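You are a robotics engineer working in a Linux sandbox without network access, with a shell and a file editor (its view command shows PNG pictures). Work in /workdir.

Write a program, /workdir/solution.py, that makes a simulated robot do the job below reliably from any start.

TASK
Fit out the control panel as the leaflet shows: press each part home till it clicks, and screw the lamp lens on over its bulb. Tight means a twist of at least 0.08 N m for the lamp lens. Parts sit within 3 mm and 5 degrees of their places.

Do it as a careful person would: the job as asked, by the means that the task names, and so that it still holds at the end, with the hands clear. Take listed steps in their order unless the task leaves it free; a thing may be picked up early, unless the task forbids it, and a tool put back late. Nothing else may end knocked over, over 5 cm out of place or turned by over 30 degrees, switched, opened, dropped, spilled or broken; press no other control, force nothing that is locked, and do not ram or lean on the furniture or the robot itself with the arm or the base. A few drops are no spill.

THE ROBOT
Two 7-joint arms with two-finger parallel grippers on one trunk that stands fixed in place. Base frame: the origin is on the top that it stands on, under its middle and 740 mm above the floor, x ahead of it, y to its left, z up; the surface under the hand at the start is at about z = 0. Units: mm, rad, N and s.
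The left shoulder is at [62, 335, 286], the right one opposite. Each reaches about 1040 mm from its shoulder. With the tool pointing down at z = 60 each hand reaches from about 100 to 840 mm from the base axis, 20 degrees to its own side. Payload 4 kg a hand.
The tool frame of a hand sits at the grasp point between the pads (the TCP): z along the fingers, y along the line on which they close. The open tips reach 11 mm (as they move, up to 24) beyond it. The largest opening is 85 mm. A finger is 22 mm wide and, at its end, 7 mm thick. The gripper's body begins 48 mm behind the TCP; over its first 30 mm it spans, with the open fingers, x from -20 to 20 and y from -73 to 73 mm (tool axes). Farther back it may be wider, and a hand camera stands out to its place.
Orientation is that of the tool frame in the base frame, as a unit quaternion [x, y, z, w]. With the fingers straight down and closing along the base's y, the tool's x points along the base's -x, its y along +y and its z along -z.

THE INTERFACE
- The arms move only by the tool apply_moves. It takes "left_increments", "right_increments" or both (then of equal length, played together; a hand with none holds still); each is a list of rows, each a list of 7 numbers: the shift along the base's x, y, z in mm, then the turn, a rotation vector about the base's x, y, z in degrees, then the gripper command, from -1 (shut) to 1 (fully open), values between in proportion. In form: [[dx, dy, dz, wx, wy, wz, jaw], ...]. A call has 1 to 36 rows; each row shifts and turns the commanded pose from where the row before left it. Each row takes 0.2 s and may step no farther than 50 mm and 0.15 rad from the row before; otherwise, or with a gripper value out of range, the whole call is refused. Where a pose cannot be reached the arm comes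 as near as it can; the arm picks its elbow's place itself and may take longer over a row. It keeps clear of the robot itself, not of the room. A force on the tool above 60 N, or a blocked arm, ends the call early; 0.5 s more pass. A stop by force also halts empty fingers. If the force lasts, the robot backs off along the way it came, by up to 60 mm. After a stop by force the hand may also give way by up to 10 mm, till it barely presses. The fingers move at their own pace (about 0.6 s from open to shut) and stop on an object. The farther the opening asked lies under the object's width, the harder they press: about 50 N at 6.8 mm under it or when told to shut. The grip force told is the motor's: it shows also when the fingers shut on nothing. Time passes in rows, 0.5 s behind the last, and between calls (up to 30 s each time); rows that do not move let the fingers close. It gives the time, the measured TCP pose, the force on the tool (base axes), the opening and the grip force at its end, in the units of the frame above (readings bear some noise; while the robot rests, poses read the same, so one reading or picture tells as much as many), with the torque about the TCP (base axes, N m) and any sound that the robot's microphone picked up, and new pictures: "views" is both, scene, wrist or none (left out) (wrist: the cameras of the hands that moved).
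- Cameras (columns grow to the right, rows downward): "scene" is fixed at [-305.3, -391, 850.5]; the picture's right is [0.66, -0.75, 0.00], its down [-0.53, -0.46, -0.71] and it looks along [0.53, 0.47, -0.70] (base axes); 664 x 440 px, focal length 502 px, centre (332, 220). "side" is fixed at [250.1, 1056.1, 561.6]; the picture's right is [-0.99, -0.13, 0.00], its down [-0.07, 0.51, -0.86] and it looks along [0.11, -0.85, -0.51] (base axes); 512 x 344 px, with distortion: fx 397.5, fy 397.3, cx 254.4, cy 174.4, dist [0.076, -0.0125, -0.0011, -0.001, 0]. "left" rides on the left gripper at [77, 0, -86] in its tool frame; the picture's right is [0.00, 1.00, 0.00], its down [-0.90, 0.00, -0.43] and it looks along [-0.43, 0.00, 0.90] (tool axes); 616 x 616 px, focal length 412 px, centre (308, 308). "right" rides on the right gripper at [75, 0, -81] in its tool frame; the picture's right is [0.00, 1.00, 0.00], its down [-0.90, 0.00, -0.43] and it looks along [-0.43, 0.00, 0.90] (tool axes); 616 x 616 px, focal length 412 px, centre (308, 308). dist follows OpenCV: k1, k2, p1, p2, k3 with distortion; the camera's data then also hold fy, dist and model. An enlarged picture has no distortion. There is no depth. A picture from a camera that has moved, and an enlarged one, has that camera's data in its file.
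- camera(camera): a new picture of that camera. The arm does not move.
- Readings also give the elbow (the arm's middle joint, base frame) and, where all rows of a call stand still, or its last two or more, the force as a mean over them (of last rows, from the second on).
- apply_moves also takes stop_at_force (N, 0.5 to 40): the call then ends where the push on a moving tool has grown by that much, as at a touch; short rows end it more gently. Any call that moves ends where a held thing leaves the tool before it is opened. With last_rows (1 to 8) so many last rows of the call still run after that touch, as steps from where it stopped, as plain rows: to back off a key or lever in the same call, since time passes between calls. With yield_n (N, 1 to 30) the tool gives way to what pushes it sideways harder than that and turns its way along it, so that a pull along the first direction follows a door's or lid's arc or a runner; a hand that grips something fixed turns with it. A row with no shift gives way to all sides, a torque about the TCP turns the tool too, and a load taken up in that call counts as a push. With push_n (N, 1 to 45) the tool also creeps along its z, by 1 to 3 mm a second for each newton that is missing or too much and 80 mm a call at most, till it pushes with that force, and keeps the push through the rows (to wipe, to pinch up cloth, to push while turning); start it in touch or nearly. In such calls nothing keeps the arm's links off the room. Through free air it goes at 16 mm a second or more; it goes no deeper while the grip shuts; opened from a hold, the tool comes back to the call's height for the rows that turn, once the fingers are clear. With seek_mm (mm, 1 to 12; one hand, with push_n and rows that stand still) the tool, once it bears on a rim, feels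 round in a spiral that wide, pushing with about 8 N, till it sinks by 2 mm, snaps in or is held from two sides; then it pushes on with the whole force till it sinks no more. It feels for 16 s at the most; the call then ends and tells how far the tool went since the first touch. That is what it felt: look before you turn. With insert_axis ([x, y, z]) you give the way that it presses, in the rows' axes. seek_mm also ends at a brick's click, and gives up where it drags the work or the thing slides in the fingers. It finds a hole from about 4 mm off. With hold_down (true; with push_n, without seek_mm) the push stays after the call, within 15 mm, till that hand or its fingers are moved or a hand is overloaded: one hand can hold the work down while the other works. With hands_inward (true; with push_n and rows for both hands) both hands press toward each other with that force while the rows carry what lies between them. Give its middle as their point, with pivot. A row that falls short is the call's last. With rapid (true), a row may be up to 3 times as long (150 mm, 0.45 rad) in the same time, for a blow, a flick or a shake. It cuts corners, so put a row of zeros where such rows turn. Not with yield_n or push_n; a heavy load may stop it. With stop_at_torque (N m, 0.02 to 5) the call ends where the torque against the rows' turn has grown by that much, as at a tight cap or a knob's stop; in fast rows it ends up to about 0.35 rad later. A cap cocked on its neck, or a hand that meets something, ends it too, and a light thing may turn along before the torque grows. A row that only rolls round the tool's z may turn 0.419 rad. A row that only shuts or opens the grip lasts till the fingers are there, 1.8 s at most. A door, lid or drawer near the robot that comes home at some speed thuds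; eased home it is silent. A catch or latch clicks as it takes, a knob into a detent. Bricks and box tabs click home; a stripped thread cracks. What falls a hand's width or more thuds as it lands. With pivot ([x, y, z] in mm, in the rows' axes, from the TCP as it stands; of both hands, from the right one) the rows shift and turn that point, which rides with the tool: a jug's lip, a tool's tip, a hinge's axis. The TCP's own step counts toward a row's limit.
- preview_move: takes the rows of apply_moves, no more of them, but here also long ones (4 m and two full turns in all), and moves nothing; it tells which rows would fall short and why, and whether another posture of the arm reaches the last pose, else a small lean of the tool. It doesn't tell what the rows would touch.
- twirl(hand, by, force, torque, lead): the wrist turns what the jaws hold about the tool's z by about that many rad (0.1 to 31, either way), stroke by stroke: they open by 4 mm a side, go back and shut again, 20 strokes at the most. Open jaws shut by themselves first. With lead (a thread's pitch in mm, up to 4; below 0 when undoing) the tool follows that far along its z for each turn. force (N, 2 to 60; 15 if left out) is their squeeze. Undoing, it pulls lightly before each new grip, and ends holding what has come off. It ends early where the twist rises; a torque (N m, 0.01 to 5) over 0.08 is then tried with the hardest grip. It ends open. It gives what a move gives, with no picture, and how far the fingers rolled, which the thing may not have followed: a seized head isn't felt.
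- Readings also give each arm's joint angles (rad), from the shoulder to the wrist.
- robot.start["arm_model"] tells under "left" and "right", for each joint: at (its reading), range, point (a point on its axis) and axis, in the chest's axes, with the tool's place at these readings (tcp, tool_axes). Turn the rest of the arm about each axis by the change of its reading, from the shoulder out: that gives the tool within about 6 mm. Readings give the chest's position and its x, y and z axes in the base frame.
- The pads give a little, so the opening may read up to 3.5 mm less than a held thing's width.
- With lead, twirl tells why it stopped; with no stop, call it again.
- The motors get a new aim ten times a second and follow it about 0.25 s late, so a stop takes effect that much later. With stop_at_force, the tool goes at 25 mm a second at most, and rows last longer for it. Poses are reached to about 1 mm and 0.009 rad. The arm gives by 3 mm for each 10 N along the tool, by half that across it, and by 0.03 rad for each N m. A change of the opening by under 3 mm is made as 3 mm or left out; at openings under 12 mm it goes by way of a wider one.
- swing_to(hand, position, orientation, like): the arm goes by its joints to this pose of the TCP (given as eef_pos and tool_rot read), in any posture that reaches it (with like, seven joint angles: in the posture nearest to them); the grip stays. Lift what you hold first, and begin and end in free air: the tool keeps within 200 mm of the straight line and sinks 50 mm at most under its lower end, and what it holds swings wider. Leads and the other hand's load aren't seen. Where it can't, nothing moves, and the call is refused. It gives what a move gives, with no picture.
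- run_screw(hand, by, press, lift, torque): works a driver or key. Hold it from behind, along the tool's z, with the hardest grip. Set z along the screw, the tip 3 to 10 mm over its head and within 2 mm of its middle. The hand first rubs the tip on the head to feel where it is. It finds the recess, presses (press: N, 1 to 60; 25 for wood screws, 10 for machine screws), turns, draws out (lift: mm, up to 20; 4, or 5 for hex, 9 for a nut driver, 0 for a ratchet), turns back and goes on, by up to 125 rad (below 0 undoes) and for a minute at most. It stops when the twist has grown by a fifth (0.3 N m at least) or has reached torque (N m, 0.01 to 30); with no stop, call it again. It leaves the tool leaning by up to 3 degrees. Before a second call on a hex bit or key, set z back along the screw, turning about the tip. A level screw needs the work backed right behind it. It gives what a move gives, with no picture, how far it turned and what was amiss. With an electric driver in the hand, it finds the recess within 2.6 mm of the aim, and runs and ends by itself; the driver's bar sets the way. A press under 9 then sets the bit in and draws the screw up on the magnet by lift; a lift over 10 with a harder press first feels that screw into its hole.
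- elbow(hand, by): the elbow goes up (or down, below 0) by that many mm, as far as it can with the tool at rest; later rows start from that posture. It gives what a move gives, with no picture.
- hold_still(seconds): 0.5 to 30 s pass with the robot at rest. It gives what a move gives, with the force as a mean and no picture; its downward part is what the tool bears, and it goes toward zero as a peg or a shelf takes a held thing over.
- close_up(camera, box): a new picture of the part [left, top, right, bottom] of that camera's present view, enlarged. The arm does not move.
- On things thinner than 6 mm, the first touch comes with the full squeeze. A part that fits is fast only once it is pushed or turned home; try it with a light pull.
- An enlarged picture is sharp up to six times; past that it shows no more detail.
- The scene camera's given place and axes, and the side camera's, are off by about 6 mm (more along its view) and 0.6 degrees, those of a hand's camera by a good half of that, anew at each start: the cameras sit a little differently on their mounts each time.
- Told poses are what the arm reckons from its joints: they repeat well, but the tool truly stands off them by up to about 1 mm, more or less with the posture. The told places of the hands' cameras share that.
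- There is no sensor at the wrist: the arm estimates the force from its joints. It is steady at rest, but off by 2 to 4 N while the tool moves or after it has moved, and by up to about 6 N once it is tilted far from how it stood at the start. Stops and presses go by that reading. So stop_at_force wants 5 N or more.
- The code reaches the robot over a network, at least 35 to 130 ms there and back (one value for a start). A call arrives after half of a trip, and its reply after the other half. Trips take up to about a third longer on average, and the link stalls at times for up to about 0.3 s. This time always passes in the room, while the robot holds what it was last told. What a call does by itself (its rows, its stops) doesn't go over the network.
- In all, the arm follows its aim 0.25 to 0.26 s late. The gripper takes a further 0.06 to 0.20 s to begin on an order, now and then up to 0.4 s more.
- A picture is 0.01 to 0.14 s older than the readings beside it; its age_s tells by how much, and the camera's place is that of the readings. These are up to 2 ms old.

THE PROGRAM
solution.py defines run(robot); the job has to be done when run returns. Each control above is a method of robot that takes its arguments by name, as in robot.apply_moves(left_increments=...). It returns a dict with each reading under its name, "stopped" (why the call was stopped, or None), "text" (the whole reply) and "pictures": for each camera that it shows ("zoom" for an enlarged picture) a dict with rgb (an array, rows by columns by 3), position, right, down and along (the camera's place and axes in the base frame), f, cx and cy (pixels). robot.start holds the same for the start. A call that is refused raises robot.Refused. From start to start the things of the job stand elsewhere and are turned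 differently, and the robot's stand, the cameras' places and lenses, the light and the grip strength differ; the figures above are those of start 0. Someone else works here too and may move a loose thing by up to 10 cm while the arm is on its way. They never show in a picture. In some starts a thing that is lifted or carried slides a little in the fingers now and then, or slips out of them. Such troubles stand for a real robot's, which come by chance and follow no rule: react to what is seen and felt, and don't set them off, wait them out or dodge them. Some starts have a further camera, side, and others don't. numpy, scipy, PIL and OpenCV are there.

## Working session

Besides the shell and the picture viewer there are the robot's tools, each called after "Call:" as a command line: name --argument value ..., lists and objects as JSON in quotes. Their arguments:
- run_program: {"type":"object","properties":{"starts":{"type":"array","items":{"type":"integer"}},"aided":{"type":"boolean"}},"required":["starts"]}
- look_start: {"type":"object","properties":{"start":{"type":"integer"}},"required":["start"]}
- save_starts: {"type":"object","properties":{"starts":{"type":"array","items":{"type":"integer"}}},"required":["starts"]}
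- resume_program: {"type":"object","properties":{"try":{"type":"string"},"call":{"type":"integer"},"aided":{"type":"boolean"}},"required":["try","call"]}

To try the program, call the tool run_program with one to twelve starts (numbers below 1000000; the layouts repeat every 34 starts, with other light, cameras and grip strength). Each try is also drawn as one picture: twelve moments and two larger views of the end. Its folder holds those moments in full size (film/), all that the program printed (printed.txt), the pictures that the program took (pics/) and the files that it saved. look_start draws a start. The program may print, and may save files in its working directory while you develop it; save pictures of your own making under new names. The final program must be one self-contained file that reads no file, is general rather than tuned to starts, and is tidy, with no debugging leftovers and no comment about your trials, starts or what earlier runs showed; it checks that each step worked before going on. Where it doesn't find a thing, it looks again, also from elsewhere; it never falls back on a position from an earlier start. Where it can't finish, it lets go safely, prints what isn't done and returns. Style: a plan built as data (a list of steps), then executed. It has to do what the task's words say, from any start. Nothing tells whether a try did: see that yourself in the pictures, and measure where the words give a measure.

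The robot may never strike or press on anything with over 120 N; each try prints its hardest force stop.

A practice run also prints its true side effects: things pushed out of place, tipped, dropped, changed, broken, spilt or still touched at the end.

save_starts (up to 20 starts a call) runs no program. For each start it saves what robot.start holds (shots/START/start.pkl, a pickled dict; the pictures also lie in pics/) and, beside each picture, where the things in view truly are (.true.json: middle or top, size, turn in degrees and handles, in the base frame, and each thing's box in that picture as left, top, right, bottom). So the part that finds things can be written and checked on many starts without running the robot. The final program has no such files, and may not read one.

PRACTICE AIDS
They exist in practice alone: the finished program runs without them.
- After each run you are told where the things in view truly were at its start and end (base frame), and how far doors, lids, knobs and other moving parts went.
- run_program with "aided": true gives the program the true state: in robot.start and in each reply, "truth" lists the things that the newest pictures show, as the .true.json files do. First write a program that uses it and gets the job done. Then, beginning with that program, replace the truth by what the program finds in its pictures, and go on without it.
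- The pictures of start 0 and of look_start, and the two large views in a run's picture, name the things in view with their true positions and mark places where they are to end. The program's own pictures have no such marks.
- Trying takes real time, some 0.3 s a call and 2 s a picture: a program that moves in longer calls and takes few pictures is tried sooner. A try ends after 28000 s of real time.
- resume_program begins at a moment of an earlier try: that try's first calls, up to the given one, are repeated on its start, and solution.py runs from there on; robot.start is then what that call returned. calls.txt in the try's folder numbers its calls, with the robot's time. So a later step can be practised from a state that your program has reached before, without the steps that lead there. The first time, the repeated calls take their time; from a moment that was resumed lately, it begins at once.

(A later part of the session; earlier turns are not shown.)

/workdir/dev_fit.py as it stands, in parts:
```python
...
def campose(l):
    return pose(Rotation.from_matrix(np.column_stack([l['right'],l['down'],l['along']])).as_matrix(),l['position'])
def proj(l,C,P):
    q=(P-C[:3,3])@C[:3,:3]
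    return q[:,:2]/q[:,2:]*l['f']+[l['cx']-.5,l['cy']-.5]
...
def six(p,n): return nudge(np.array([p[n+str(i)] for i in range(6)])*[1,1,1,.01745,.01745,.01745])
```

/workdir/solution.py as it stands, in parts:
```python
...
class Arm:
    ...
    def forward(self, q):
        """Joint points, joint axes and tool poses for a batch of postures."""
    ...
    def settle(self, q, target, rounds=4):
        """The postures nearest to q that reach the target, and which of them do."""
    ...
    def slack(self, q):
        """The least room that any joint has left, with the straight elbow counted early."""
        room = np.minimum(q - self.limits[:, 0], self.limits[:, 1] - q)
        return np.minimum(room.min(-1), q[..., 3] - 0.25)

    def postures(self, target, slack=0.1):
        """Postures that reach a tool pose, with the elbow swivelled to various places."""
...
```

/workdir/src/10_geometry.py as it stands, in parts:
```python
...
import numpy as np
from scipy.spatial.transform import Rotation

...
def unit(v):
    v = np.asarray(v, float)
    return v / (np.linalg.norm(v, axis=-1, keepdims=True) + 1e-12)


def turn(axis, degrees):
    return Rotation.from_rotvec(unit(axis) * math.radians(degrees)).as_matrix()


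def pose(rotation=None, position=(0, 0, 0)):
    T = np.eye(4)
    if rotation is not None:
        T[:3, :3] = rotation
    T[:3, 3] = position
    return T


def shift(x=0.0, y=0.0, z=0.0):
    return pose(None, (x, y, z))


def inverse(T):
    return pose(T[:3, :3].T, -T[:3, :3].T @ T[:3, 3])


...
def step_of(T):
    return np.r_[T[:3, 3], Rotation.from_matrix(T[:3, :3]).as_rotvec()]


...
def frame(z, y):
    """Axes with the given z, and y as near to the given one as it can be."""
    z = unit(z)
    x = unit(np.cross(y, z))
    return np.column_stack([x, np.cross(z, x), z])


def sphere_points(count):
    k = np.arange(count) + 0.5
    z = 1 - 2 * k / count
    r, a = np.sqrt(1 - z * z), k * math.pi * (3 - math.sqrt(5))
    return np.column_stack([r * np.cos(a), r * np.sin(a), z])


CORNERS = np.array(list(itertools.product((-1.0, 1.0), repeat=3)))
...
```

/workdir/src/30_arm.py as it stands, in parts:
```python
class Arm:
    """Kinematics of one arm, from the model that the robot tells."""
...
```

View /workdir/pics/a.png

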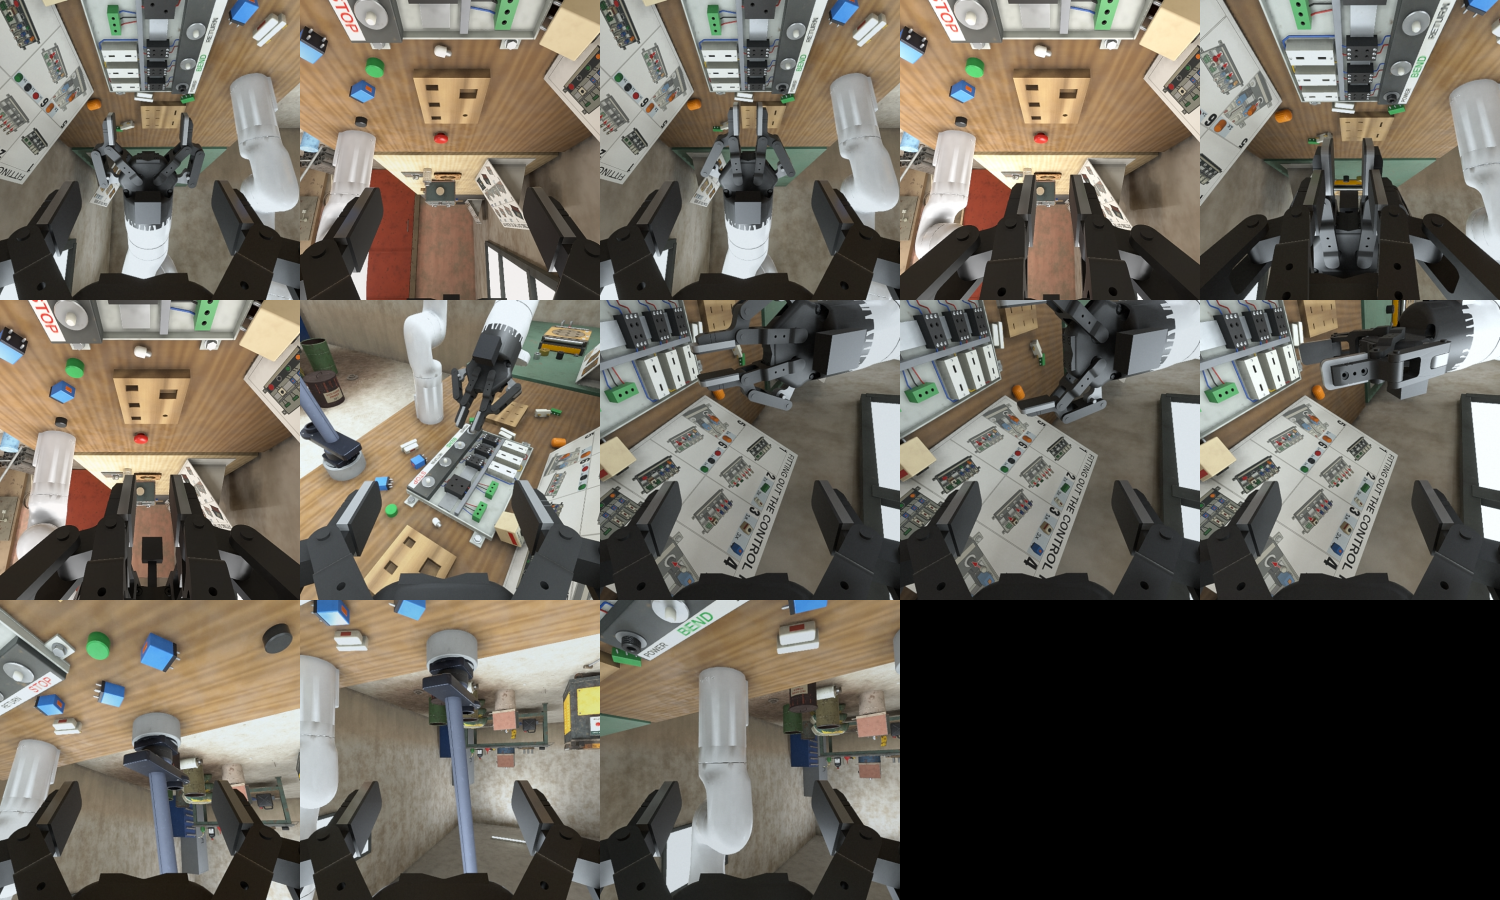

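```bash
cd /workdir
cat > src/20_shapes.py <<'E'
def block(middle, size, radius=0.0, axes=None):
    """A rounded box for clearance checks: middle, three axes, half sizes of the core, radius."""
    axes = np.eye(3) if axes is None else axes
    return np.r_[middle, axes.T.ravel(), np.maximum(np.array(size) / 2 - radius, 0), radius]


def rod(start, end, radius):
    """Rounded rods between points, in the form of blocks."""
    start, end = np.asarray(start, float), np.asarray(end, float)
    z = unit(end - start)
    x = unit(np.cross(z, [0.48, 0.6, 0.64]))
    length = np.linalg.norm(end - start, axis=-1, keepdims=True)
    return np.concatenate([(start + end) / 2, x, np.cross(z, x), z, 0 * length, 0 * length, length / 2,
                           0 * length + radius], -1)


def placed(T, blocks):
    """Blocks carried by one pose or by a batch of poses."""
    R = T[..., None, :3, :3].swapaxes(-1, -2)
    moved = blocks[..., :12].reshape(*blocks.shape[:-1], 4, 3) @ R
    moved[..., 0, :] += T[..., None, :3, 3]
    lead = moved.shape[:-2]
    return np.concatenate([moved.reshape(*lead, 12), np.broadcast_to(blocks[..., 12:], (*lead, 4))], -1)


def extent(blocks):
    """Half sizes of the blocks along the base axes."""
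    axes = np.abs(blocks[..., 3:12]).reshape(*blocks.shape[:-1], 3, 3)
    return (blocks[..., 12:15, None] * axes).sum(-2) + blocks[..., 15:]


def pair_gaps(a, b):
    """A close lower bound of the distance within each pair of blocks; below 0 they overlap."""
    A, B = a[:, 3:12].reshape(-1, 3, 3), b[:, 3:12].reshape(-1, 3, 3)

    def nearest(point, blocks, axes):
        local = np.einsum("nij,nj->ni", axes, point - blocks[:, :3])
        return blocks[:, :3] + np.einsum("nij,ni->nj", axes, np.clip(local, -blocks[:, 12:15], blocks[:, 12:15]))

    on_b = nearest(a[:, :3], b, B)
    for _ in range(3):
        on_a = nearest(on_b, a, A)
        on_b = nearest(on_a, b, B)
    ways = np.concatenate([A, B, np.cross(A[:, :, None], B[:, None]).reshape(-1, 9, 3), (on_b - on_a)[:, None]], 1)
    length = np.linalg.norm(ways, axis=2)
    gap = (np.abs(ways @ (b[:, :3] - a[:, :3])[..., None]) - np.abs(ways @ A.swapaxes(1, 2)) @ a[:, 12:15, None]
           - np.abs(ways @ B.swapaxes(1, 2)) @ b[:, 12:15, None])[..., 0]
    return np.where(length > 1e-4, gap / np.maximum(length, 1e-4), -np.inf).max(1) - a[:, 15] - b[:, 15]


def clearance(moving, fixed, most):
    """For each set of moving blocks, its distance from the fixed blocks, up to most."""
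    moving = moving.reshape(-1, *moving.shape[-2:])
    result = np.full(len(moving), float(most))
    low, high = moving[..., :3] - extent(moving) - most, moving[..., :3] + extent(moving) + most
    fixed_low, fixed_high = fixed[:, :3] - extent(fixed), fixed[:, :3] + extent(fixed)
    near = np.flatnonzero(((fixed_high > low.min((0, 1))) & (fixed_low < high.max((0, 1)))).all(1))
    touching = np.ones((*moving.shape[:2], len(near)), bool)
    for k in range(3):
        touching &= (high[..., k, None] > fixed_low[near, k]) & (low[..., k, None] < fixed_high[near, k])
    i, j, k = np.nonzero(touching)
    for s in range(0, len(i), 20000):
        part = slice(s, s + 20000)
        np.minimum.at(result, i[part], pair_gaps(moving[i[part], j[part]], fixed[near[k[part]]]))
    return result


def tip_reach(opening):
    """How far the fingertips reach beyond the TCP; they travel on an arc."""
    return math.sqrt(57.5 ** 2 - (opening / 2 - 5.7) ** 2) - 33.0


def gripper_blocks(opening):
    """The gripper in its tool frame. The first two blocks are the pads."""
    face, tip = opening / 2, tip_reach(opening)
    swing = math.atan2(37.0, 44.0) - math.asin((face - 5.7) / 57.5)
    knuckle = np.array([30.6, -83.5]) + turn(Z, math.degrees(swing))[:2, :2] @ [31.5, -6.1]
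    inner, outer = (face + 7.5, tip - 44.5), (face + 25.5, tip - 51.0)
    links = [((face + 9.5, tip - 24), inner, 16, 10), (inner, outer, 16, 14), (outer, knuckle, 28, 13),
             (knuckle, (30.6, -83.5), 22, 14), (inner, (13.2, -77.5), 39, 12)]
    blocks = [block((0, s * (face + 3.75), tip - 18.75), (22, 7.5, 37.5)) for s in (-1, 1)]
    for s, (start, end, width, thickness) in itertools.product((-1, 1), links):
        start, end = np.array([0, s * start[0], start[1]]), np.array([0, s * end[0], end[1]])
        size = (width, thickness, np.linalg.norm(end - start) + thickness)
        blocks.append(block((start + end) / 2, size, 4.5, frame(end - start, np.cross(end - start, X))))
    return np.array(blocks + [block((0, 0, -85), (62, 78, 44), 8), block((0, 0, -130), (90, 90, 80), 30),
                              block((66, 0, -104), (56, 44, 50), 4), block((58, 0, -150), (44, 94, 36), 10)])


TRUNK = np.array([block((0, 0, 20), (104, 104, 130), 50), block((0, 0, 105), (170, 70, 50), 10),
                  rod((0, 0, 100), (0, 0, 1000), 20)])
E
cat > dev_grip.py <<'E'
exec(open('dev_fit.py').read());exec(open('src/20_shapes.py').read());exec(open('src/30_arm.py').read())
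p0=pickle.load(open('panelfit2.pkl','rb'));L=pickle.load(open('runs/008_start0/log.pkl','rb'))
def over(l,blocks):
    C=campose(l)@six(p0,'e');im=l['rgb'].copy();im=(255*(im/255.)**.7).astype('u1')
    for b in blocks:
        P=((CORNERS*b[12:15])[:,None]+b[15]*sphere_points(80)).reshape(-1,3)@b[3:12].reshape(3,3)+b[:3]
        P=P[(P-C[:3,3])@C[:3,2]>10]
        if len(P): cv2.polylines(im,[cv2.convexHull((proj(l,C,P)*8).astype(np.int32))],True,(255,0,255),1,cv2.LINE_AA,3)
    return im
T=[over(L[i],placed(L[i]['tools']['left'],gripper_blocks(L[i]['w']['left']))) for i in (0,6,7,9)]+[over(L[i],np.vstack([TRUNK,rod((60,330,0),(60,330,286),46)])) for i in (10,12)]
T[0]=cv2.resize(T[0][200:560,130:490],(616,616));T[1]=cv2.resize(T[1][0:340,200:540],(616,616));T[2]=cv2.resize(T[2][0:420,190:610],(616,616));T[3]=cv2.resize(T[3][0:420,190:610],(616,616))
cv2.imwrite('pics/a.png',cv2.resize(np.vstack([np.hstack(T[i:i+3]) for i in range(0,len(T),3)])[...,::-1],None,fx=.85,fy=.85,interpolation=cv2.INTER_AREA))
E
python3 dev_grip.py
```

```text
(no output)
```

View /workdir/pics/a.png

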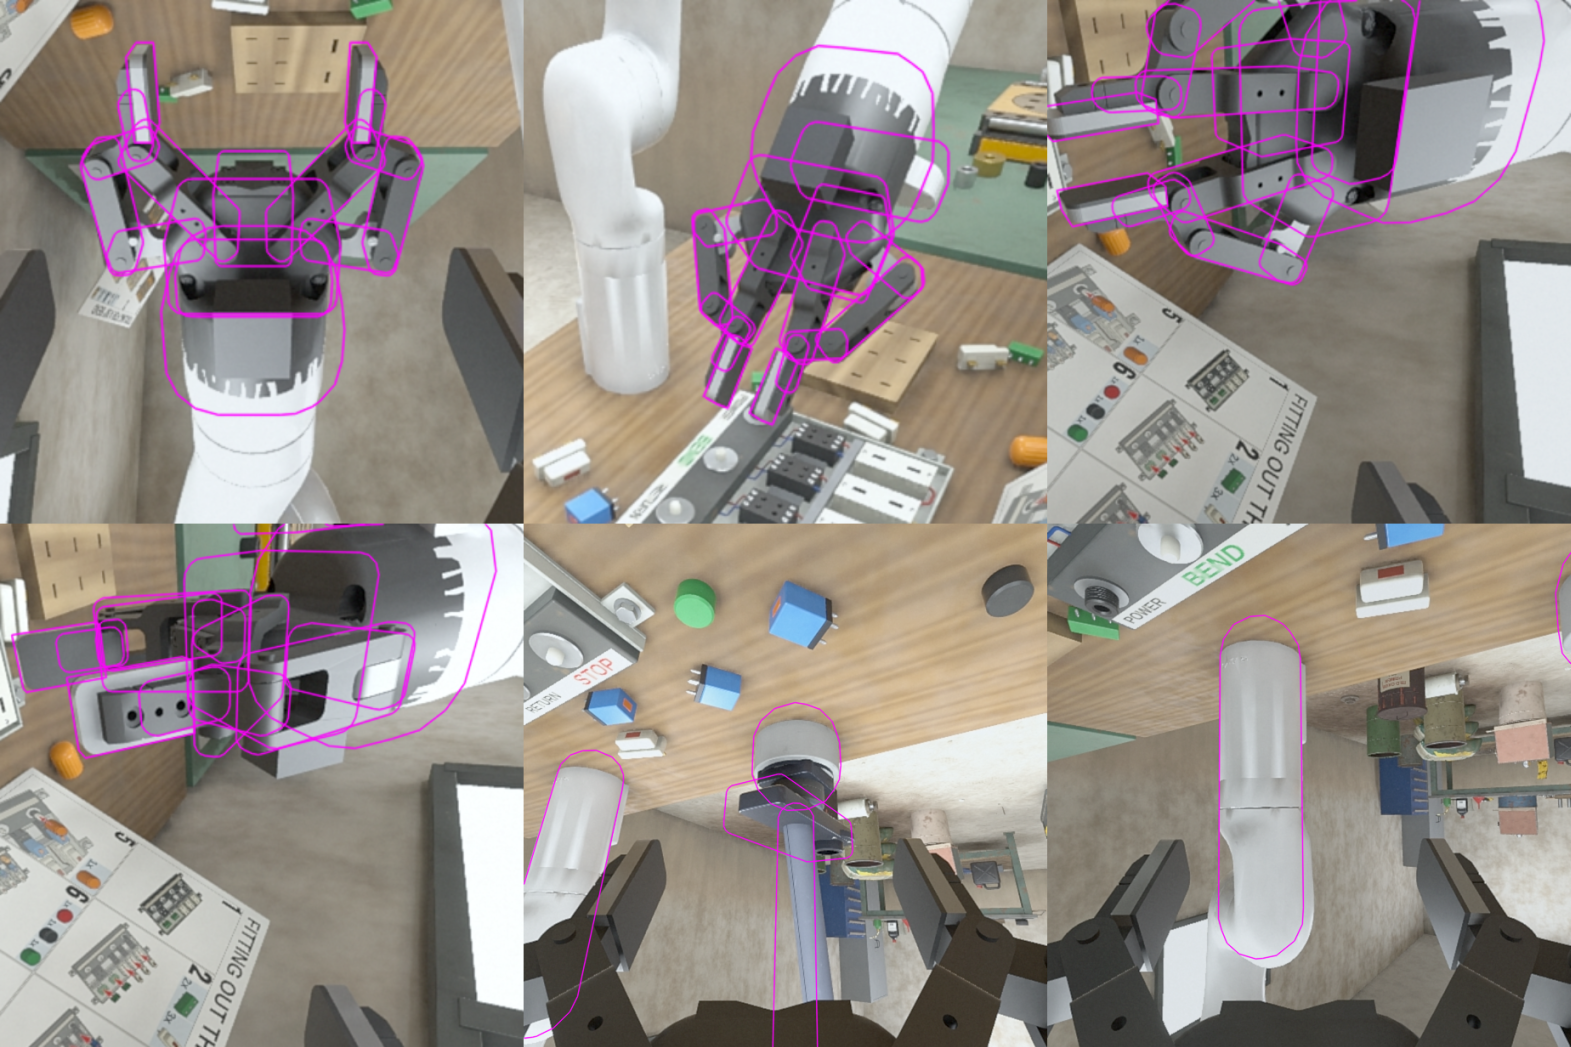

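```bash
cd /workdir; python3 - <<'E'
s=open('src/20_shapes.py').read()
s=s[:s.index('    return np.array(blocks + [block((0, 0, -85)')]+'''    return np.array(blocks + [block((0, 0, -85), (62, 78, 44), 8), block((0, 0, -130), (84, 84, 80), 24),
                              block((-36, 0, -117), (30, 40, 48), 2), block((66, 0, -102), (48, 40, 44), 4),
                              block((52, 0, -162), (40, 94, 36), 10)])


TRUNK = np.array([rod((0, 0, -40), (0, 0, 45), 50), block((-8, 0, 100), (146, 54, 22), 5),
                  rod((0, 0, 100), (-45, 0, 1000), 19)])
'''
open('src/20_shapes.py','w').write(s)
s=open('dev_grip.py').read()
s=s[:s.index('T=[over(L[i]')]+'''
T=[over(L[i],np.vstack([TRUNK,placed(L[i]['tools']['left'],gripper_blocks(L[i]['w']['left']))[-5:]])) for i in (6,10,11)]
T[0]=cv2.resize(T[0][0:420,0:420],(500,500));T[1]=cv2.resize(T[1][180:480,170:470],(500,500));T[2]=cv2.resize(T[2][30:450,100:520],(500,500))
cv2.imwrite('pics/a.png',np.hstack(T)[...,::-1])
'''
open('dev_grip.py','w').write(s)
E
python3 dev_grip.py
```

```text
(no output)
```

View /workdir/pics/a.png

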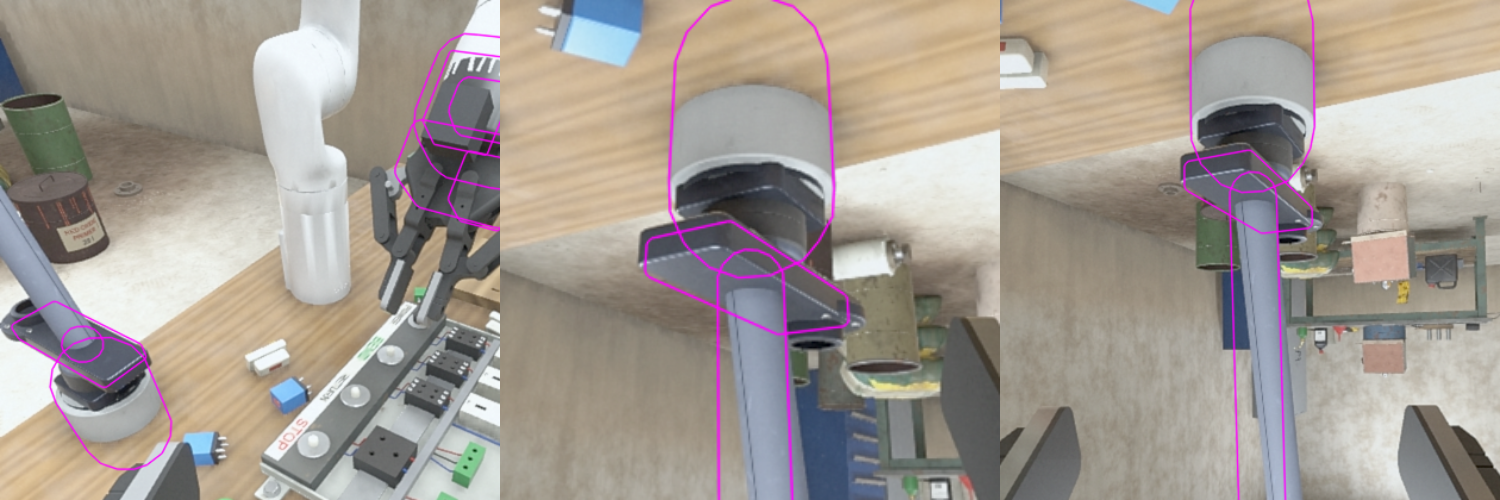

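```bash
cd /workdir; python3 - <<'E'
s=open('src/20_shapes.py').read()
s=s.replace("block((-8, 0, 100), (146, 54, 22), 5)","block((-16, 0, 97), (166, 58, 26), 5)").replace("rod((0, 0, 100), (-45, 0, 1000), 19)","rod((-3, 0, 100), (-80, 0, 1000), 22)")
open('src/20_shapes.py','w').write(s)
E
python3 - <<'E'
import pickle,numpy as np,cv2
L=pickle.load(open('/workdir/calib0.pkl','rb'))
def at(l,P):
    q=(np.array(P)-l['C'][:3,3])@l['C'][:3,:3];u,v=(q[:2]/q[2]*l['f']+[l['cx'],l['cy']]).astype(int)
    return l['rgb'][v-2:v+3,u-2:u+3].mean((0,1)).round() if 3<u<612 and 3<v<612 else None
for i in (0,1,3,7,8,10,12,13,15,18,19,21): print(i,L[i]['tag'],at(L[i],(372,372,0)),at(L[i],(388,305,27)),L[i]['rgb'].mean().round())
T=[cv2.resize(L[i]['rgb'],(480,480),interpolation=cv2.INTER_AREA) for i in (38,39,49)]
cv2.imwrite('/workdir/pics/a.png',np.hstack(T)[...,::-1])
E
```

```text
0 panel [194. 200. 198.] [185. 191. 185.] 100.0
1 panel [213. 221. 218.] None 115.0
3 fuse [201. 209. 207.] None 88.0
7 panel [107. 109. 101.] [183. 189. 179.] 107.0
8 panel [103. 104.  94.] [176. 181. 173.] 115.0
10 fuse [121. 123. 111.] None 90.0
12 panel [88. 89. 81.] [187. 193. 184.] 106.0
13 panel [53. 53. 47.] [179. 185. 176.] 103.0
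15 fuse [73. 72. 63.] None 99.0
18 panel [83. 72. 57.] [192. 198. 190.] 106.0
19 panel [94. 80. 61.] None 106.0
21 fuse [109.  91.  70.] [217. 223. 216.] 113.0
```

View /workdir/pics/a.png

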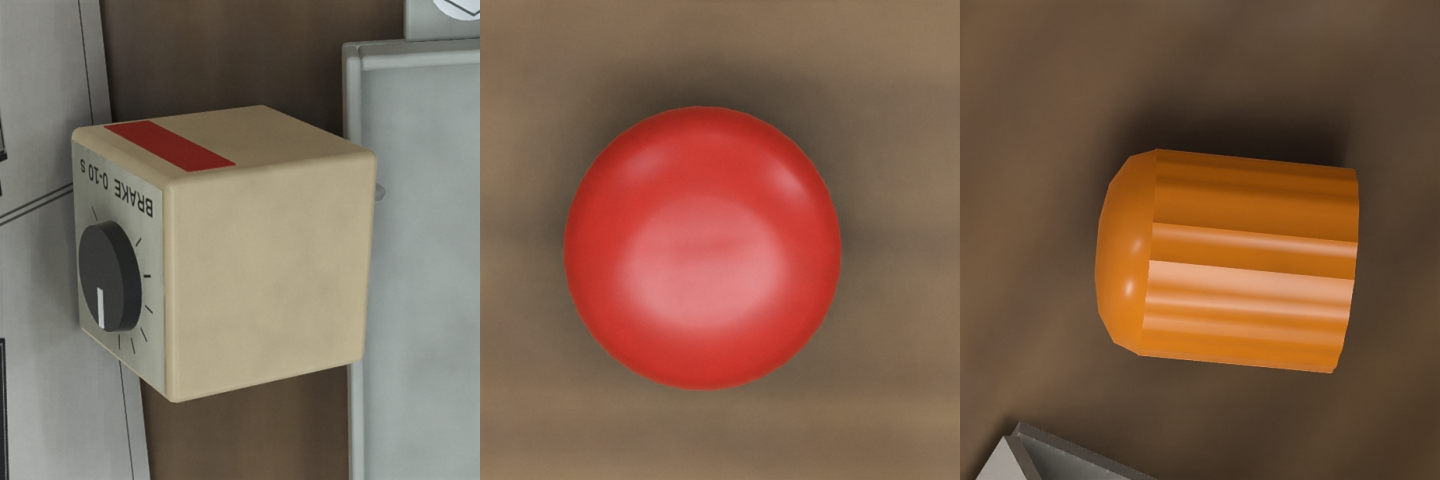

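```bash
cd /workdir; cat > src/60_rig.py <<'E'
HANDS = ("left", "right")
OTHER = {"left": "right", "right": "left"}
SIDE = {"left": 1, "right": -1}
DOWN = np.diag([-1.0, 1.0, -1.0])
OPEN = 85.0
ARM_MARGIN = 18.0
TRAVEL_MARGIN = 22.0


class Trouble(Exception):
    """A step did not go as planned."""


def between(start, end, step=40.0, twist=0.13):
    """Evenly spaced poses along a straight move, without its start."""
    way = end[:3, 3] - start[:3, 3]
    spin = Rotation.from_matrix(end[:3, :3] @ start[:3, :3].T).as_rotvec()
    count = max(1, math.ceil(max(np.linalg.norm(way) / step, np.linalg.norm(spin) / twist)))
    return [pose(Rotation.from_rotvec(spin * k / count).as_matrix() @ start[:3, :3], start[:3, 3] + way * k / count)
            for k in range(1, count + 1)]


class Rig:
    """The robot's readings, and moves that keep clear of the room and of the other arm."""

    def __init__(self, robot, room):
        self.robot, self.room, self.reading = robot, room, robot.start
        chest = pose(np.array(robot.start["chest axes"]).T, robot.start["chest position"])
        self.arms = {hand: Arm(robot.start["arm_model"][hand], chest) for hand in HANDS}
        self.columns = np.array([rod(arm.shoulder * [1, 1, 0], arm.shoulder * [1, 1, 0.7], 48) for arm in self.arms.values()]
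                                + [block(arm.shoulder - 15 * Z, (116, 124, 150), 56) for arm in self.arms.values()])
        self.jaw = {hand: OPEN for hand in HANDS}
        self.load = {hand: np.empty((0, 16)) for hand in HANDS}
        self.rng = np.random.default_rng(0)

    def call(self, control, **arguments):
        try:
            self.reading = getattr(self.robot, control)(**arguments)
        except self.robot.Refused as refusal:
            raise Trouble(f"{control} was refused: {refusal}") from None
        return self.reading

    def tool(self, hand):
        return pose(Rotation.from_quat(self.reading[hand + "_tool_rot"]).as_matrix(), self.reading[hand + "_eef_pos"])

    def joints(self, hand):
        return np.array(self.reading[hand + "_joint angles"])

    def width(self, hand):
        return float(self.reading[hand + "_grip_width"])

    def force(self, hand):
        return np.array(self.reading[hand + "_force"])

    def links(self, hand, q):
        """Upper arm, forearm and wrist as blocks, and the tool poses, for a batch of postures."""
        points, _, tool = self.arms[hand].forward(q)
        shoulder, elbow, wrist, flange = (points[:, k] for k in (1, 3, 5, 6))
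        upper = shoulder + 0.35 * (elbow - shoulder)
        return np.stack([rod(upper, elbow, 58), rod(elbow, wrist, 50), rod(wrist, flange + 30 * unit(wrist - flange), 47)], 1), tool

    def hand_blocks(self, hand):
        return np.vstack([gripper_blocks(np.clip(self.width(hand), 0, OPEN)), self.load[hand]])

    def body(self, hand, q):
        links, tool = self.links(hand, q)
        return np.concatenate([links, placed(tool, self.hand_blocks(hand))], 1)

    def fixed(self, hand=None):
        """What stands in a hand's way; without a hand, everything but the arms."""
        blocks = [self.room(), TRUNK, self.columns]
        if hand:
            blocks.append(self.body(OTHER[hand], self.joints(OTHER[hand]))[0])
        return np.vstack(blocks)

    def link_room(self, hand, q, fixed):
        links, tool = self.links(hand, q)
        folded = pair_gaps(links[:, 0], rod(tool[:, :3, 3], tool[:, :3, 3] - 130 * tool[:, :3, 2], 65))
        return np.minimum(clearance(links, fixed, ARM_MARGIN + 1), folded)

    def follow(self, hand, q, chain, fixed, slack=0.09):
        """The postures in which straight moves through the chain can be made from its first pose."""
        arm, first, poses = self.arms[hand], q, [chain[0]]
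        for end in chain[1:]:
            poses += between(poses[-1], end, 25.0, 0.2)
        for k, target in enumerate(poses):
            if not len(q):
                break
            q, good = arm.settle(q, target, 2 if k else 0)
            good &= (arm.slack(q) > slack) & (self.link_room(hand, q, fixed) > ARM_MARGIN)
            q, first = q[good], first[good]
        return first

    def effort(self, hand, q, start=None):
        """The cost of swinging to these postures, with tight joints and a low elbow charged."""
        arm = self.arms[hand]
        change = np.abs(q - (self.joints(hand) if start is None else start))
        elbow = arm.forward(q)[0][:, 3]
        return (change.max(1) + 0.15 * change.sum(1) + 5 * np.maximum(0.35 - arm.slack(q), 0)
                + np.maximum(480 - elbow[:, 2], 0) / 100 + np.maximum(-40 - elbow[:, 0], 0) / 100)

    def posture_for(self, hand, chain, fixed, start=None):
        """The cheapest posture for a chain of straight moves with its cost, or None."""
        q = self.follow(hand, self.arms[hand].postures(chain[0], 0.12), chain, fixed)
        if not len(q):
            return None
        cost = self.effort(hand, q, start)
        return cost.min(), q[cost.argmin()]

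    def path_clear(self, hand, path, fixed):
        """Whether a path keeps its margin; near ends that lie closer than that, a little less."""
        body = self.body(hand, path)
        room = np.minimum(clearance(body, fixed, TRAVEL_MARGIN + 1), self.link_room(hand, path, fixed[:0]) + 5)
        run = np.r_[0, np.cumsum(np.linalg.norm(np.diff(body[..., :3], axis=0), axis=2).max(1))]
        need = np.minimum(room[0] - 1.5 + 0.08 * run, room[-1] - 1.5 + 0.08 * (run[-1] - run))
        return bool((room >= np.minimum(need, TRAVEL_MARGIN)).all()) and room[-1] > 0

    @staticmethod
    def swing_path(start, end):
        return np.linspace(start, end, 2 + int(np.abs(end - start).max() / 0.04))

    def route(self, hand, goal, fixed):
        """Postures that lead to the goal by clear swings, or None."""
        arm, start = self.arms[hand], self.joints(hand)
        if self.path_clear(hand, self.swing_path(start, goal), fixed):
            return [goal]
        share = np.r_[np.zeros(4), np.ones(4), self.rng.uniform(0, 1, 150)][:, None]
        stops = start + share * (goal - start)
        stops[8:] += self.rng.normal(0, 0.45, (150, 7))
        lifted = arm.forward(stops)[2]
        lifted[:8, :3, 3] += np.tile([[0, 0, 70], [0, 0, 150], [70, 0, 100], [-70, 0, 100]], (2, 1))
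        lifted[8:, 2, 3] = np.maximum(lifted[8:, 2, 3], 250)
        stops, good = arm.settle(stops, lifted, 6)
        stops = stops[good & (arm.slack(stops) > 0.12)]
        if len(stops):
            stops = stops[clearance(self.body(hand, stops), fixed, 40) > TRAVEL_MARGIN + 5][:70]
        nodes = np.vstack([start, goal, stops])
        cost = np.abs(nodes[:, None] - nodes).max(2) + 0.3
        cost[0, 1] = cost[1, 0] = np.inf
        checked = set()
        for _ in range(250):
            length, before = dijkstra(cost, indices=0, return_predecessors=True)
            if not np.isfinite(length[1]):
                break
            chain = [1]
            while chain[0]:
                chain.insert(0, before[chain[0]])
            for a, b in zip(chain, chain[1:]):
                if (a, b) not in checked and not self.path_clear(hand, self.swing_path(nodes[a], nodes[b]), fixed):
                    cost[a, b] = cost[b, a] = np.inf
                    break
                checked.add((a, b))
            else:
                return list(nodes[chain[1:]])
        return None

    def swing(self, hand, goal):
        """Swing by the joints, in pieces that stay near a straight line."""
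        start = self.joints(hand)
        tool = self.arms[hand].forward(self.swing_path(start, goal))[2]
        places = tool[:, :3, 3]
        stray = np.linalg.norm(places - np.linspace(places[0], places[-1], len(places)), axis=1).max()
        if stray > 150 or places[:, 2].min() < min(places[0, 2], places[-1, 2]) - 30:
            self.swing(hand, (start + goal) / 2)
            return self.swing(hand, goal)
        reading = self.call("swing_to", hand=hand, position=places[-1].tolist(), like=goal.tolist(),
                            orientation=Rotation.from_matrix(tool[-1, :3, :3]).as_quat().tolist())
        if reading["stopped"]:
            raise Trouble(f"the {hand} arm was stopped: {reading['stopped']}")
        return reading

    def straight_posture(self, hand, chain, fixed):
        """The posture in which a straight move to the chain's first pose would end, if all goes well."""
        arm, path = self.arms[hand], [self.joints(hand)]
        for target in between(self.tool(hand), chain[0], 20.0, 0.1):
            q, good = arm.settle(path[-1], target, 2)
            if not good[0] or arm.slack(q[0]) < min(0.12, arm.slack(path[0])) or np.abs(q[0] - path[-1]).max() > 0.22:
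                return None
            path.append(q[0])
        end = path[-1][None]
        if len(self.follow(hand, end, chain, fixed)) and self.path_clear(hand, np.array(path), fixed):
            return end
        return None

    def visit(self, hand, chain, make_way=True):
        """Go to the chain's first pose in a posture that allows straight moves through the rest."""
        for attempt in range(3):
            fixed = self.fixed(hand)
            best = self.posture_for(hand, chain, fixed)
            if best and clearance(placed(chain[0], self.hand_blocks(hand)), self.body(OTHER[hand], self.joints(OTHER[hand]))[0], 9) > 8:
                end = self.straight_posture(hand, chain, fixed)
                if end is not None and self.effort(hand, end, end[0])[0] < self.effort(hand, best[1][None], best[1])[0] + 0.6:
                    self.glide(hand, chain[0])
                else:
                    for stop in self.route(hand, best[1], fixed) or []:
                        self.swing(hand, stop)
                miss = step_of(inverse(chain[0]) @ self.tool(hand))
                if np.linalg.norm(miss[:3]) < 5 and np.linalg.norm(miss[3:]) < 0.04:
                    return
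            if make_way and attempt < 2:
                self.park(OTHER[hand], self.fixed(), chain, attempt)
        raise Trouble(f"the {hand} hand finds no way to {np.round(chain[0][:3, 3])}")

    def park(self, hand, fixed, chain=(), attempt=0):
        """Put a hand aside, away from the other one and from where that one has to go."""
        busy = [self.body(OTHER[hand], self.joints(OTHER[hand]))[0]]
        need = self.posture_for(OTHER[hand], chain, fixed) if len(chain) else None
        if need:
            busy += [self.body(OTHER[hand], need[1])[0], placed(np.array(chain), self.hand_blocks(OTHER[hand])).reshape(-1, 16)]
        places = ((330, 560, 340), (130, 720, 380), (420, 380, 420), (-120, 640, 420))
        options = []
        for rank, (x, y, z) in enumerate(places):
            for yaw in range(0, 360, 90):
                target = pose(turn(Z, yaw) @ DOWN, (x, SIDE[hand] * y, z))
                best = self.posture_for(hand, [target], fixed)
                if best:
                    room = clearance(self.body(hand, best[1]), np.vstack(busy), 150)[0]
                    options.append((best[0] + rank * (0.5 - attempt) - room / 25, target))
        for _, target in sorted(options, key=lambda option: option[0])[:3]:
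            try:
                return self.visit(hand, [target], make_way=False)
            except Trouble:
                continue
        return None

    def rows(self, hand, poses):
        rows, last = [], self.tool(hand)
        for target in poses:
            spin = Rotation.from_matrix(target[:3, :3] @ last[:3, :3].T).as_rotvec(degrees=True)
            jaw = np.clip(self.jaw[hand] / 42.6 - 1, -1, 1) if self.jaw[hand] < OPEN else 1.0
            rows.append([*map(float, target[:3, 3] - last[:3, 3]), *map(float, spin), float(jaw)])
            last = target
        return rows

    def glide(self, hand, target, step=40.0, **options):
        """A straight move; gives the reason if it was stopped."""
        poses = between(self.tool(hand), target, step)
        for k in range(0, len(poses), 36):
            reading = self.call("apply_moves", **{hand + "_increments": self.rows(hand, poses[k:k + 36])}, **options)
            if reading["stopped"]:
                return reading["stopped"]
        return None

    def set_jaw(self, hand, opening, rows=1):
        self.jaw[hand] = float(np.clip(opening, 0, OPEN))
        self.call("apply_moves", **{hand + "_increments": self.rows(hand, [self.tool(hand)] * rows)})
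        return self.width(hand)
E
sed -i 's/^from scipy.spatial.transform import Rotation/from scipy.sparse.csgraph import dijkstra\nfrom scipy.spatial.transform import Rotation/' src/10_geometry.py
cat > exp.py <<'E'
import pickle,time
np.set_printoptions(precision=2,suppress=True,linewidth=200)
MOUNT=pose(np.array([[0,1,0],[-.903,0,-.43],[-.43,0,.903]]).T,(77,0,-86))
def run(robot):
    room=np.array([block((350,0,-20),(1000,2400,160)),block((700,0,140),(520,1300,290)),block((900,0,500),(360,2400,1000))])
    rig=Rig(robot,lambda:room);LOG=[]
    def pic(h,box=(0,0,616,616)):
        rig.call('hold_still',seconds=.5)
        z=robot.close_up(camera=h,box=list(box))['pictures']['zoom'];LOG.append(dict(z,hand=h,tools={k:rig.tool(k) for k in HANDS},qs={k:rig.joints(k) for k in HANDS},w={k:rig.width(k) for k in HANDS}))
    for h in HANDS:
        s=SIDE[h]
        for x,y,yaw in [(400,170,0),(210,170,0),(400,560,0),(230,600,0),(230,640,-s*100),(300,110,s*215)]:
            t=rig.reading['clock'];t0=time.time()
            try: rig.visit(h,[pose(turn(Z,yaw)@DOWN,(x,s*y,390))]);pic(h)
            except Trouble as e: print(e)
            print(h,x,y,yaw,rig.joints(h),round(rig.reading['clock']-t,1),round(time.time()-t0,1))
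        rig.park(h,rig.fixed())
    pickle.dump(LOG,open('log.pkl','wb'))
E
cat src/10*.py src/20*.py src/30*.py src/60*.py exp.py > solution.py
cat > fake.py <<'E'
"""Kinematic stand-in for the robot, for planner tests only."""
import pickle
class Fake:
    class Refused(Exception): pass
    def __init__(s,n):
        s.start=pickle.load(open(f'/workdir/shots/{n}/start.pkl','rb'));s.r=dict(s.start);s.calls=[]
        s.arms={h:Arm(s.start['arm_model'][h],shift(*s.start['chest position'])) for h in HANDS}
    def put(s,h,q,dt):
        T=s.arms[h].forward(q)[2][0];s.r=dict(s.r);s.r['clock']+=dt
        s.r[h+'_joint angles']=list(q);s.r[h+'_eef_pos']=list(T[:3,3]);s.r[h+'_tool_rot']=list(Rotation.from_matrix(T[:3,:3]).as_quat());return s.r
    def swing_to(s,hand,position,orientation,like):
        s.calls.append('swing');return s.put(hand,np.array(like),.7+3.1*np.abs(np.array(like)-s.r[hand+'_joint angles']).max())
    def hold_still(s,seconds): return s.r
    def close_up(s,**k): return {'pictures':{'zoom':{}}}
    def apply_moves(s,**k):
        s.calls.append('move')
        for h in HANDS:
            if h+'_increments' in k:
                q=np.array(s.r[h+'_joint angles']);T=s.arms[h].forward(q)[2][0]
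                for row in k[h+'_increments']:
                    T=pose(Rotation.from_rotvec(row[3:6],degrees=True).as_matrix()@T[:3,:3],T[:3,3]+row[:3]);q=s.arms[h].settle(q,T)[0][0]
                s.put(h,q,.6+.2*len(k[h+'_increments']));s.r[h+'_grip_width']=(row[6]+1)*42.6
        return s.r
E
cd /tmp; python3 -c "
exec(open('/workdir/solution.py').read());exec(open('/workdir/fake.py').read())
for n in (0,24):
    f=Fake(n);run(f);print(f.calls)"
```

```text
left 400 170 0 [ 1.44  0.62  1.85  1.46 -0.61  1.82 -2.84] 9.1 0.2
left 210 170 0 [ 2.25 -0.51  0.78  1.81 -2.79 -1.7  -1.49] 12.3 0.0
left 400 560 0 [ 1.66 -0.53  1.66  1.36 -2.61 -1.71  0.1 ] 5.6 0.0
left 230 600 0 [ 0.89 -0.53  1.22  1.61 -2.64 -1.71  0.35] 1.6 0.0
left 230 640 -100 [ 0.94 -0.5   1.41  1.52 -2.65 -1.69  2.25] 6.6 0.0
left 300 110 215 [ 2.63 -0.49  1.28  1.59 -2.67 -1.69  1.2 ] 5.9 0.0
right 400 170 0 [ 0.72  0.14  0.34  1.44 -0.05  1.56  2.76] 3.2 0.0
right 210 170 0 [ 0.93 -0.23  0.08  1.79  0.02  1.58  2.29] 1.6 0.0
right 400 560 0 [ 0.29  0.49  1.5   1.36  2.65 -1.73  1.12] 13.1 0.1
right 230 600 0 [ 0.3   0.45  1.95  1.61  2.72 -1.7   1.63] 2.3 0.0
right 230 640 100 [ 0.1   0.28  1.56  1.52 -0.28  1.61  0.05] 13.1 0.0
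right 300 110 -215 [ 0.76  0.03  0.03  1.57 -0.    1.55 -1.35] 5.4 0.0
['move', 'swing', 'swing', 'swing', 'swing', 'swing', 'move', 'swing', 'swing', 'swing', 'move', 'move', 'swing', 'swing', 'swing', 'swing', 'swing', 'swing', 'swing', 'swing', 'swing', 'swing', 'move']
left 400 170 0 [ 0.29  0.15 -0.17  1.43  0.03  1.56  2.68] 2.2 0.0
left 210 170 0 [ 0.39 -0.24 -0.3   1.78 -0.07  1.59  2.46] 1.6 0.0
left 400 560 0 [ 0.29  0.49  1.5   1.36  2.65 -1.73  1.12] 13.1 0.0
left 230 600 0 [ 0.3   0.45  1.95  1.61  2.72 -1.7   1.63] 2.3 0.0
left 230 640 -100 [ 0.1   0.28  1.56  1.52 -0.28  1.61  0.05] 13.1 0.0
left 300 110 215 [ 0.76  0.03  0.03  1.57 -0.    1.55 -1.35] 5.4 0.0
right 400 170 0 [-1.8  -0.63 -1.36  1.41 -0.63  1.83 -2.83] 7.2 0.0
right 210 170 0 [-0.84  0.47 -2.26  1.77 -2.78 -1.68 -1.44] 12.3 0.0
right 400 560 0 [-1.38  0.55 -1.43  1.3  -2.59 -1.73  0.07] 5.4 0.0
right 230 600 0 [-2.15  0.52 -1.82  1.56 -2.63 -1.71  0.36] 1.6 0.0
right 230 640 100 [-2.08  0.51 -1.65  1.47 -2.63 -1.7   2.24] 6.5 0.0
right 300 110 -215 [-0.39  0.49 -1.76  1.54 -2.66 -1.68  1.2 ] 5.9 0.0
['move', 'move', 'swing', 'swing', 'swing', 'swing', 'swing', 'swing', 'swing', 'swing', 'swing', 'swing', 'move', 'swing', 'swing', 'swing', 'swing', 'swing', 'move', 'swing', 'swing', 'swing']
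```

```bash
cd /workdir; python3 - <<'E'
s=open('src/60_rig.py').read()
s=s.replace("""5 * np.maximum(0.35 - arm.slack(q), 0)
""","""5 * np.maximum(0.35 - arm.slack(q), 0)
                + 0.15 * (np.abs(q[:, 2]) + np.abs(q[:, 4]))
""")
open('src/60_rig.py','w').write(s)
s=open('exp.py').read()
s=s.replace("[(400,170,0),(210,170,0),(400,560,0),(230,600,0),(230,640,-s*100),(300,110,s*215)]","[(310,110,s*90),(480,180,180),(215,150,180),(200,580,180),(470,560,180),(310,660,-s*90)]")
s=s.replace("    pickle.dump(LOG","    for l in LOG:\n        if 'rgb' in l: l['rgb']=cv2.imencode('.png',l['rgb'])[1]\n    pickle.dump(LOG")
open('exp.py','w').write(s)
E
cat src/10*.py src/20*.py src/30*.py src/60*.py exp.py > solution.py; cd /tmp; python3 -c "
exec(open('/workdir/solution.py').read());exec(open('/workdir/fake.py').read())
for n in (0,24):
    f=Fake(n);run(f);print(f.calls)"; df -h /workdir | tail -1
```

```text
left 310 110 90 [ 2.65 -0.49  1.31  1.58  0.48  1.69  0.26] 14.7 0.2
left 480 180 180 [ 2.78 -0.48  2.    1.23  0.44  1.68 -0.69] 3.2 0.0
left 215 150 180 [ 2.37 -0.5   0.86  1.78  0.38  1.7  -1.53] 4.2 0.0
left 200 580 180 [ 0.48 -0.35  1.11  1.68  0.31  1.62  0.62] 7.4 0.0
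left 470 560 180 [-0.21  0.4   0.51  1.13 -0.19  1.66  0.67] 3.0 0.0
left 310 660 -90 [-0.29  0.29  0.9   1.34 -0.23  1.61 -0.41] 3.2 0.0
right 310 110 -90 [ 0.77  0.04  0.06  1.55 -0.    1.55  0.86] 3.0 0.0
right 480 180 180 [ 0.59  0.32  0.38  1.22 -0.12  1.62 -0.24] 3.2 0.0
right 215 150 180 [ 0.96 -0.19  0.08  1.76  0.01  1.57 -0.88] 2.0 0.0
right 200 580 180 [ 0.21 -0.21  1.03  1.68  0.18  1.57  0.82] 6.0 0.0
right 470 560 180 [ 0.07  0.5   1.08  1.14 -0.44  1.73  0.88] 2.0 0.0
right 310 660 90 [-0.05  0.52  1.53  1.35 -0.53  1.75 -0.1 ] 3.2 0.0
['move', 'swing', 'swing', 'swing', 'move', 'swing', 'swing', 'swing', 'move', 'move', 'move', 'move', 'move', 'swing', 'move', 'move', 'move']
left 310 110 90 [ 0.77  0.04  0.05  1.55 -0.    1.55  0.86] 3.2 0.0
left 480 180 180 [ 0.58  0.32  0.37  1.22 -0.12  1.62 -0.24] 3.2 0.0
left 215 150 180 [ 0.95 -0.19  0.07  1.76  0.01  1.57 -0.88] 2.0 0.0
left 200 580 180 [ 0.21 -0.21  1.03  1.68  0.18  1.57  0.82] 6.0 0.0
left 470 560 180 [ 0.07  0.5   1.08  1.14 -0.44  1.73  0.88] 2.0 0.0
left 310 660 -90 [-0.05  0.52  1.53  1.35 -0.53  1.75 -0.1 ] 3.2 0.0
right 310 110 -90 [-0.42  0.35 -1.56  1.52  0.35  1.61  0.44] 8.8 0.0
right 480 180 180 [-0.2   0.45 -0.93  1.18  0.36  1.67 -0.65] 3.2 0.0
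right 215 150 180 [-0.48 -0.35 -0.86  1.73 -0.26  1.64 -0.37] 2.0 0.0
right 200 580 180 [-0.47 -0.09  0.54  1.67  0.05  1.55  1.  ] 2.8 0.0
right 470 560 180 [-0.29  0.39  0.38  1.13 -0.14  1.65  0.63] 2.0 0.0
right 310 660 90 [-0.38  0.27  0.76  1.34 -0.19  1.6  -0.45] 3.2 0.0
['move', 'move', 'move', 'swing', 'move', 'move', 'move', 'swing', 'swing', 'swing', 'move', 'move', 'move', 'move', 'move', 'move']
/dev/vda        252G  1.9G   80G   3% /
```

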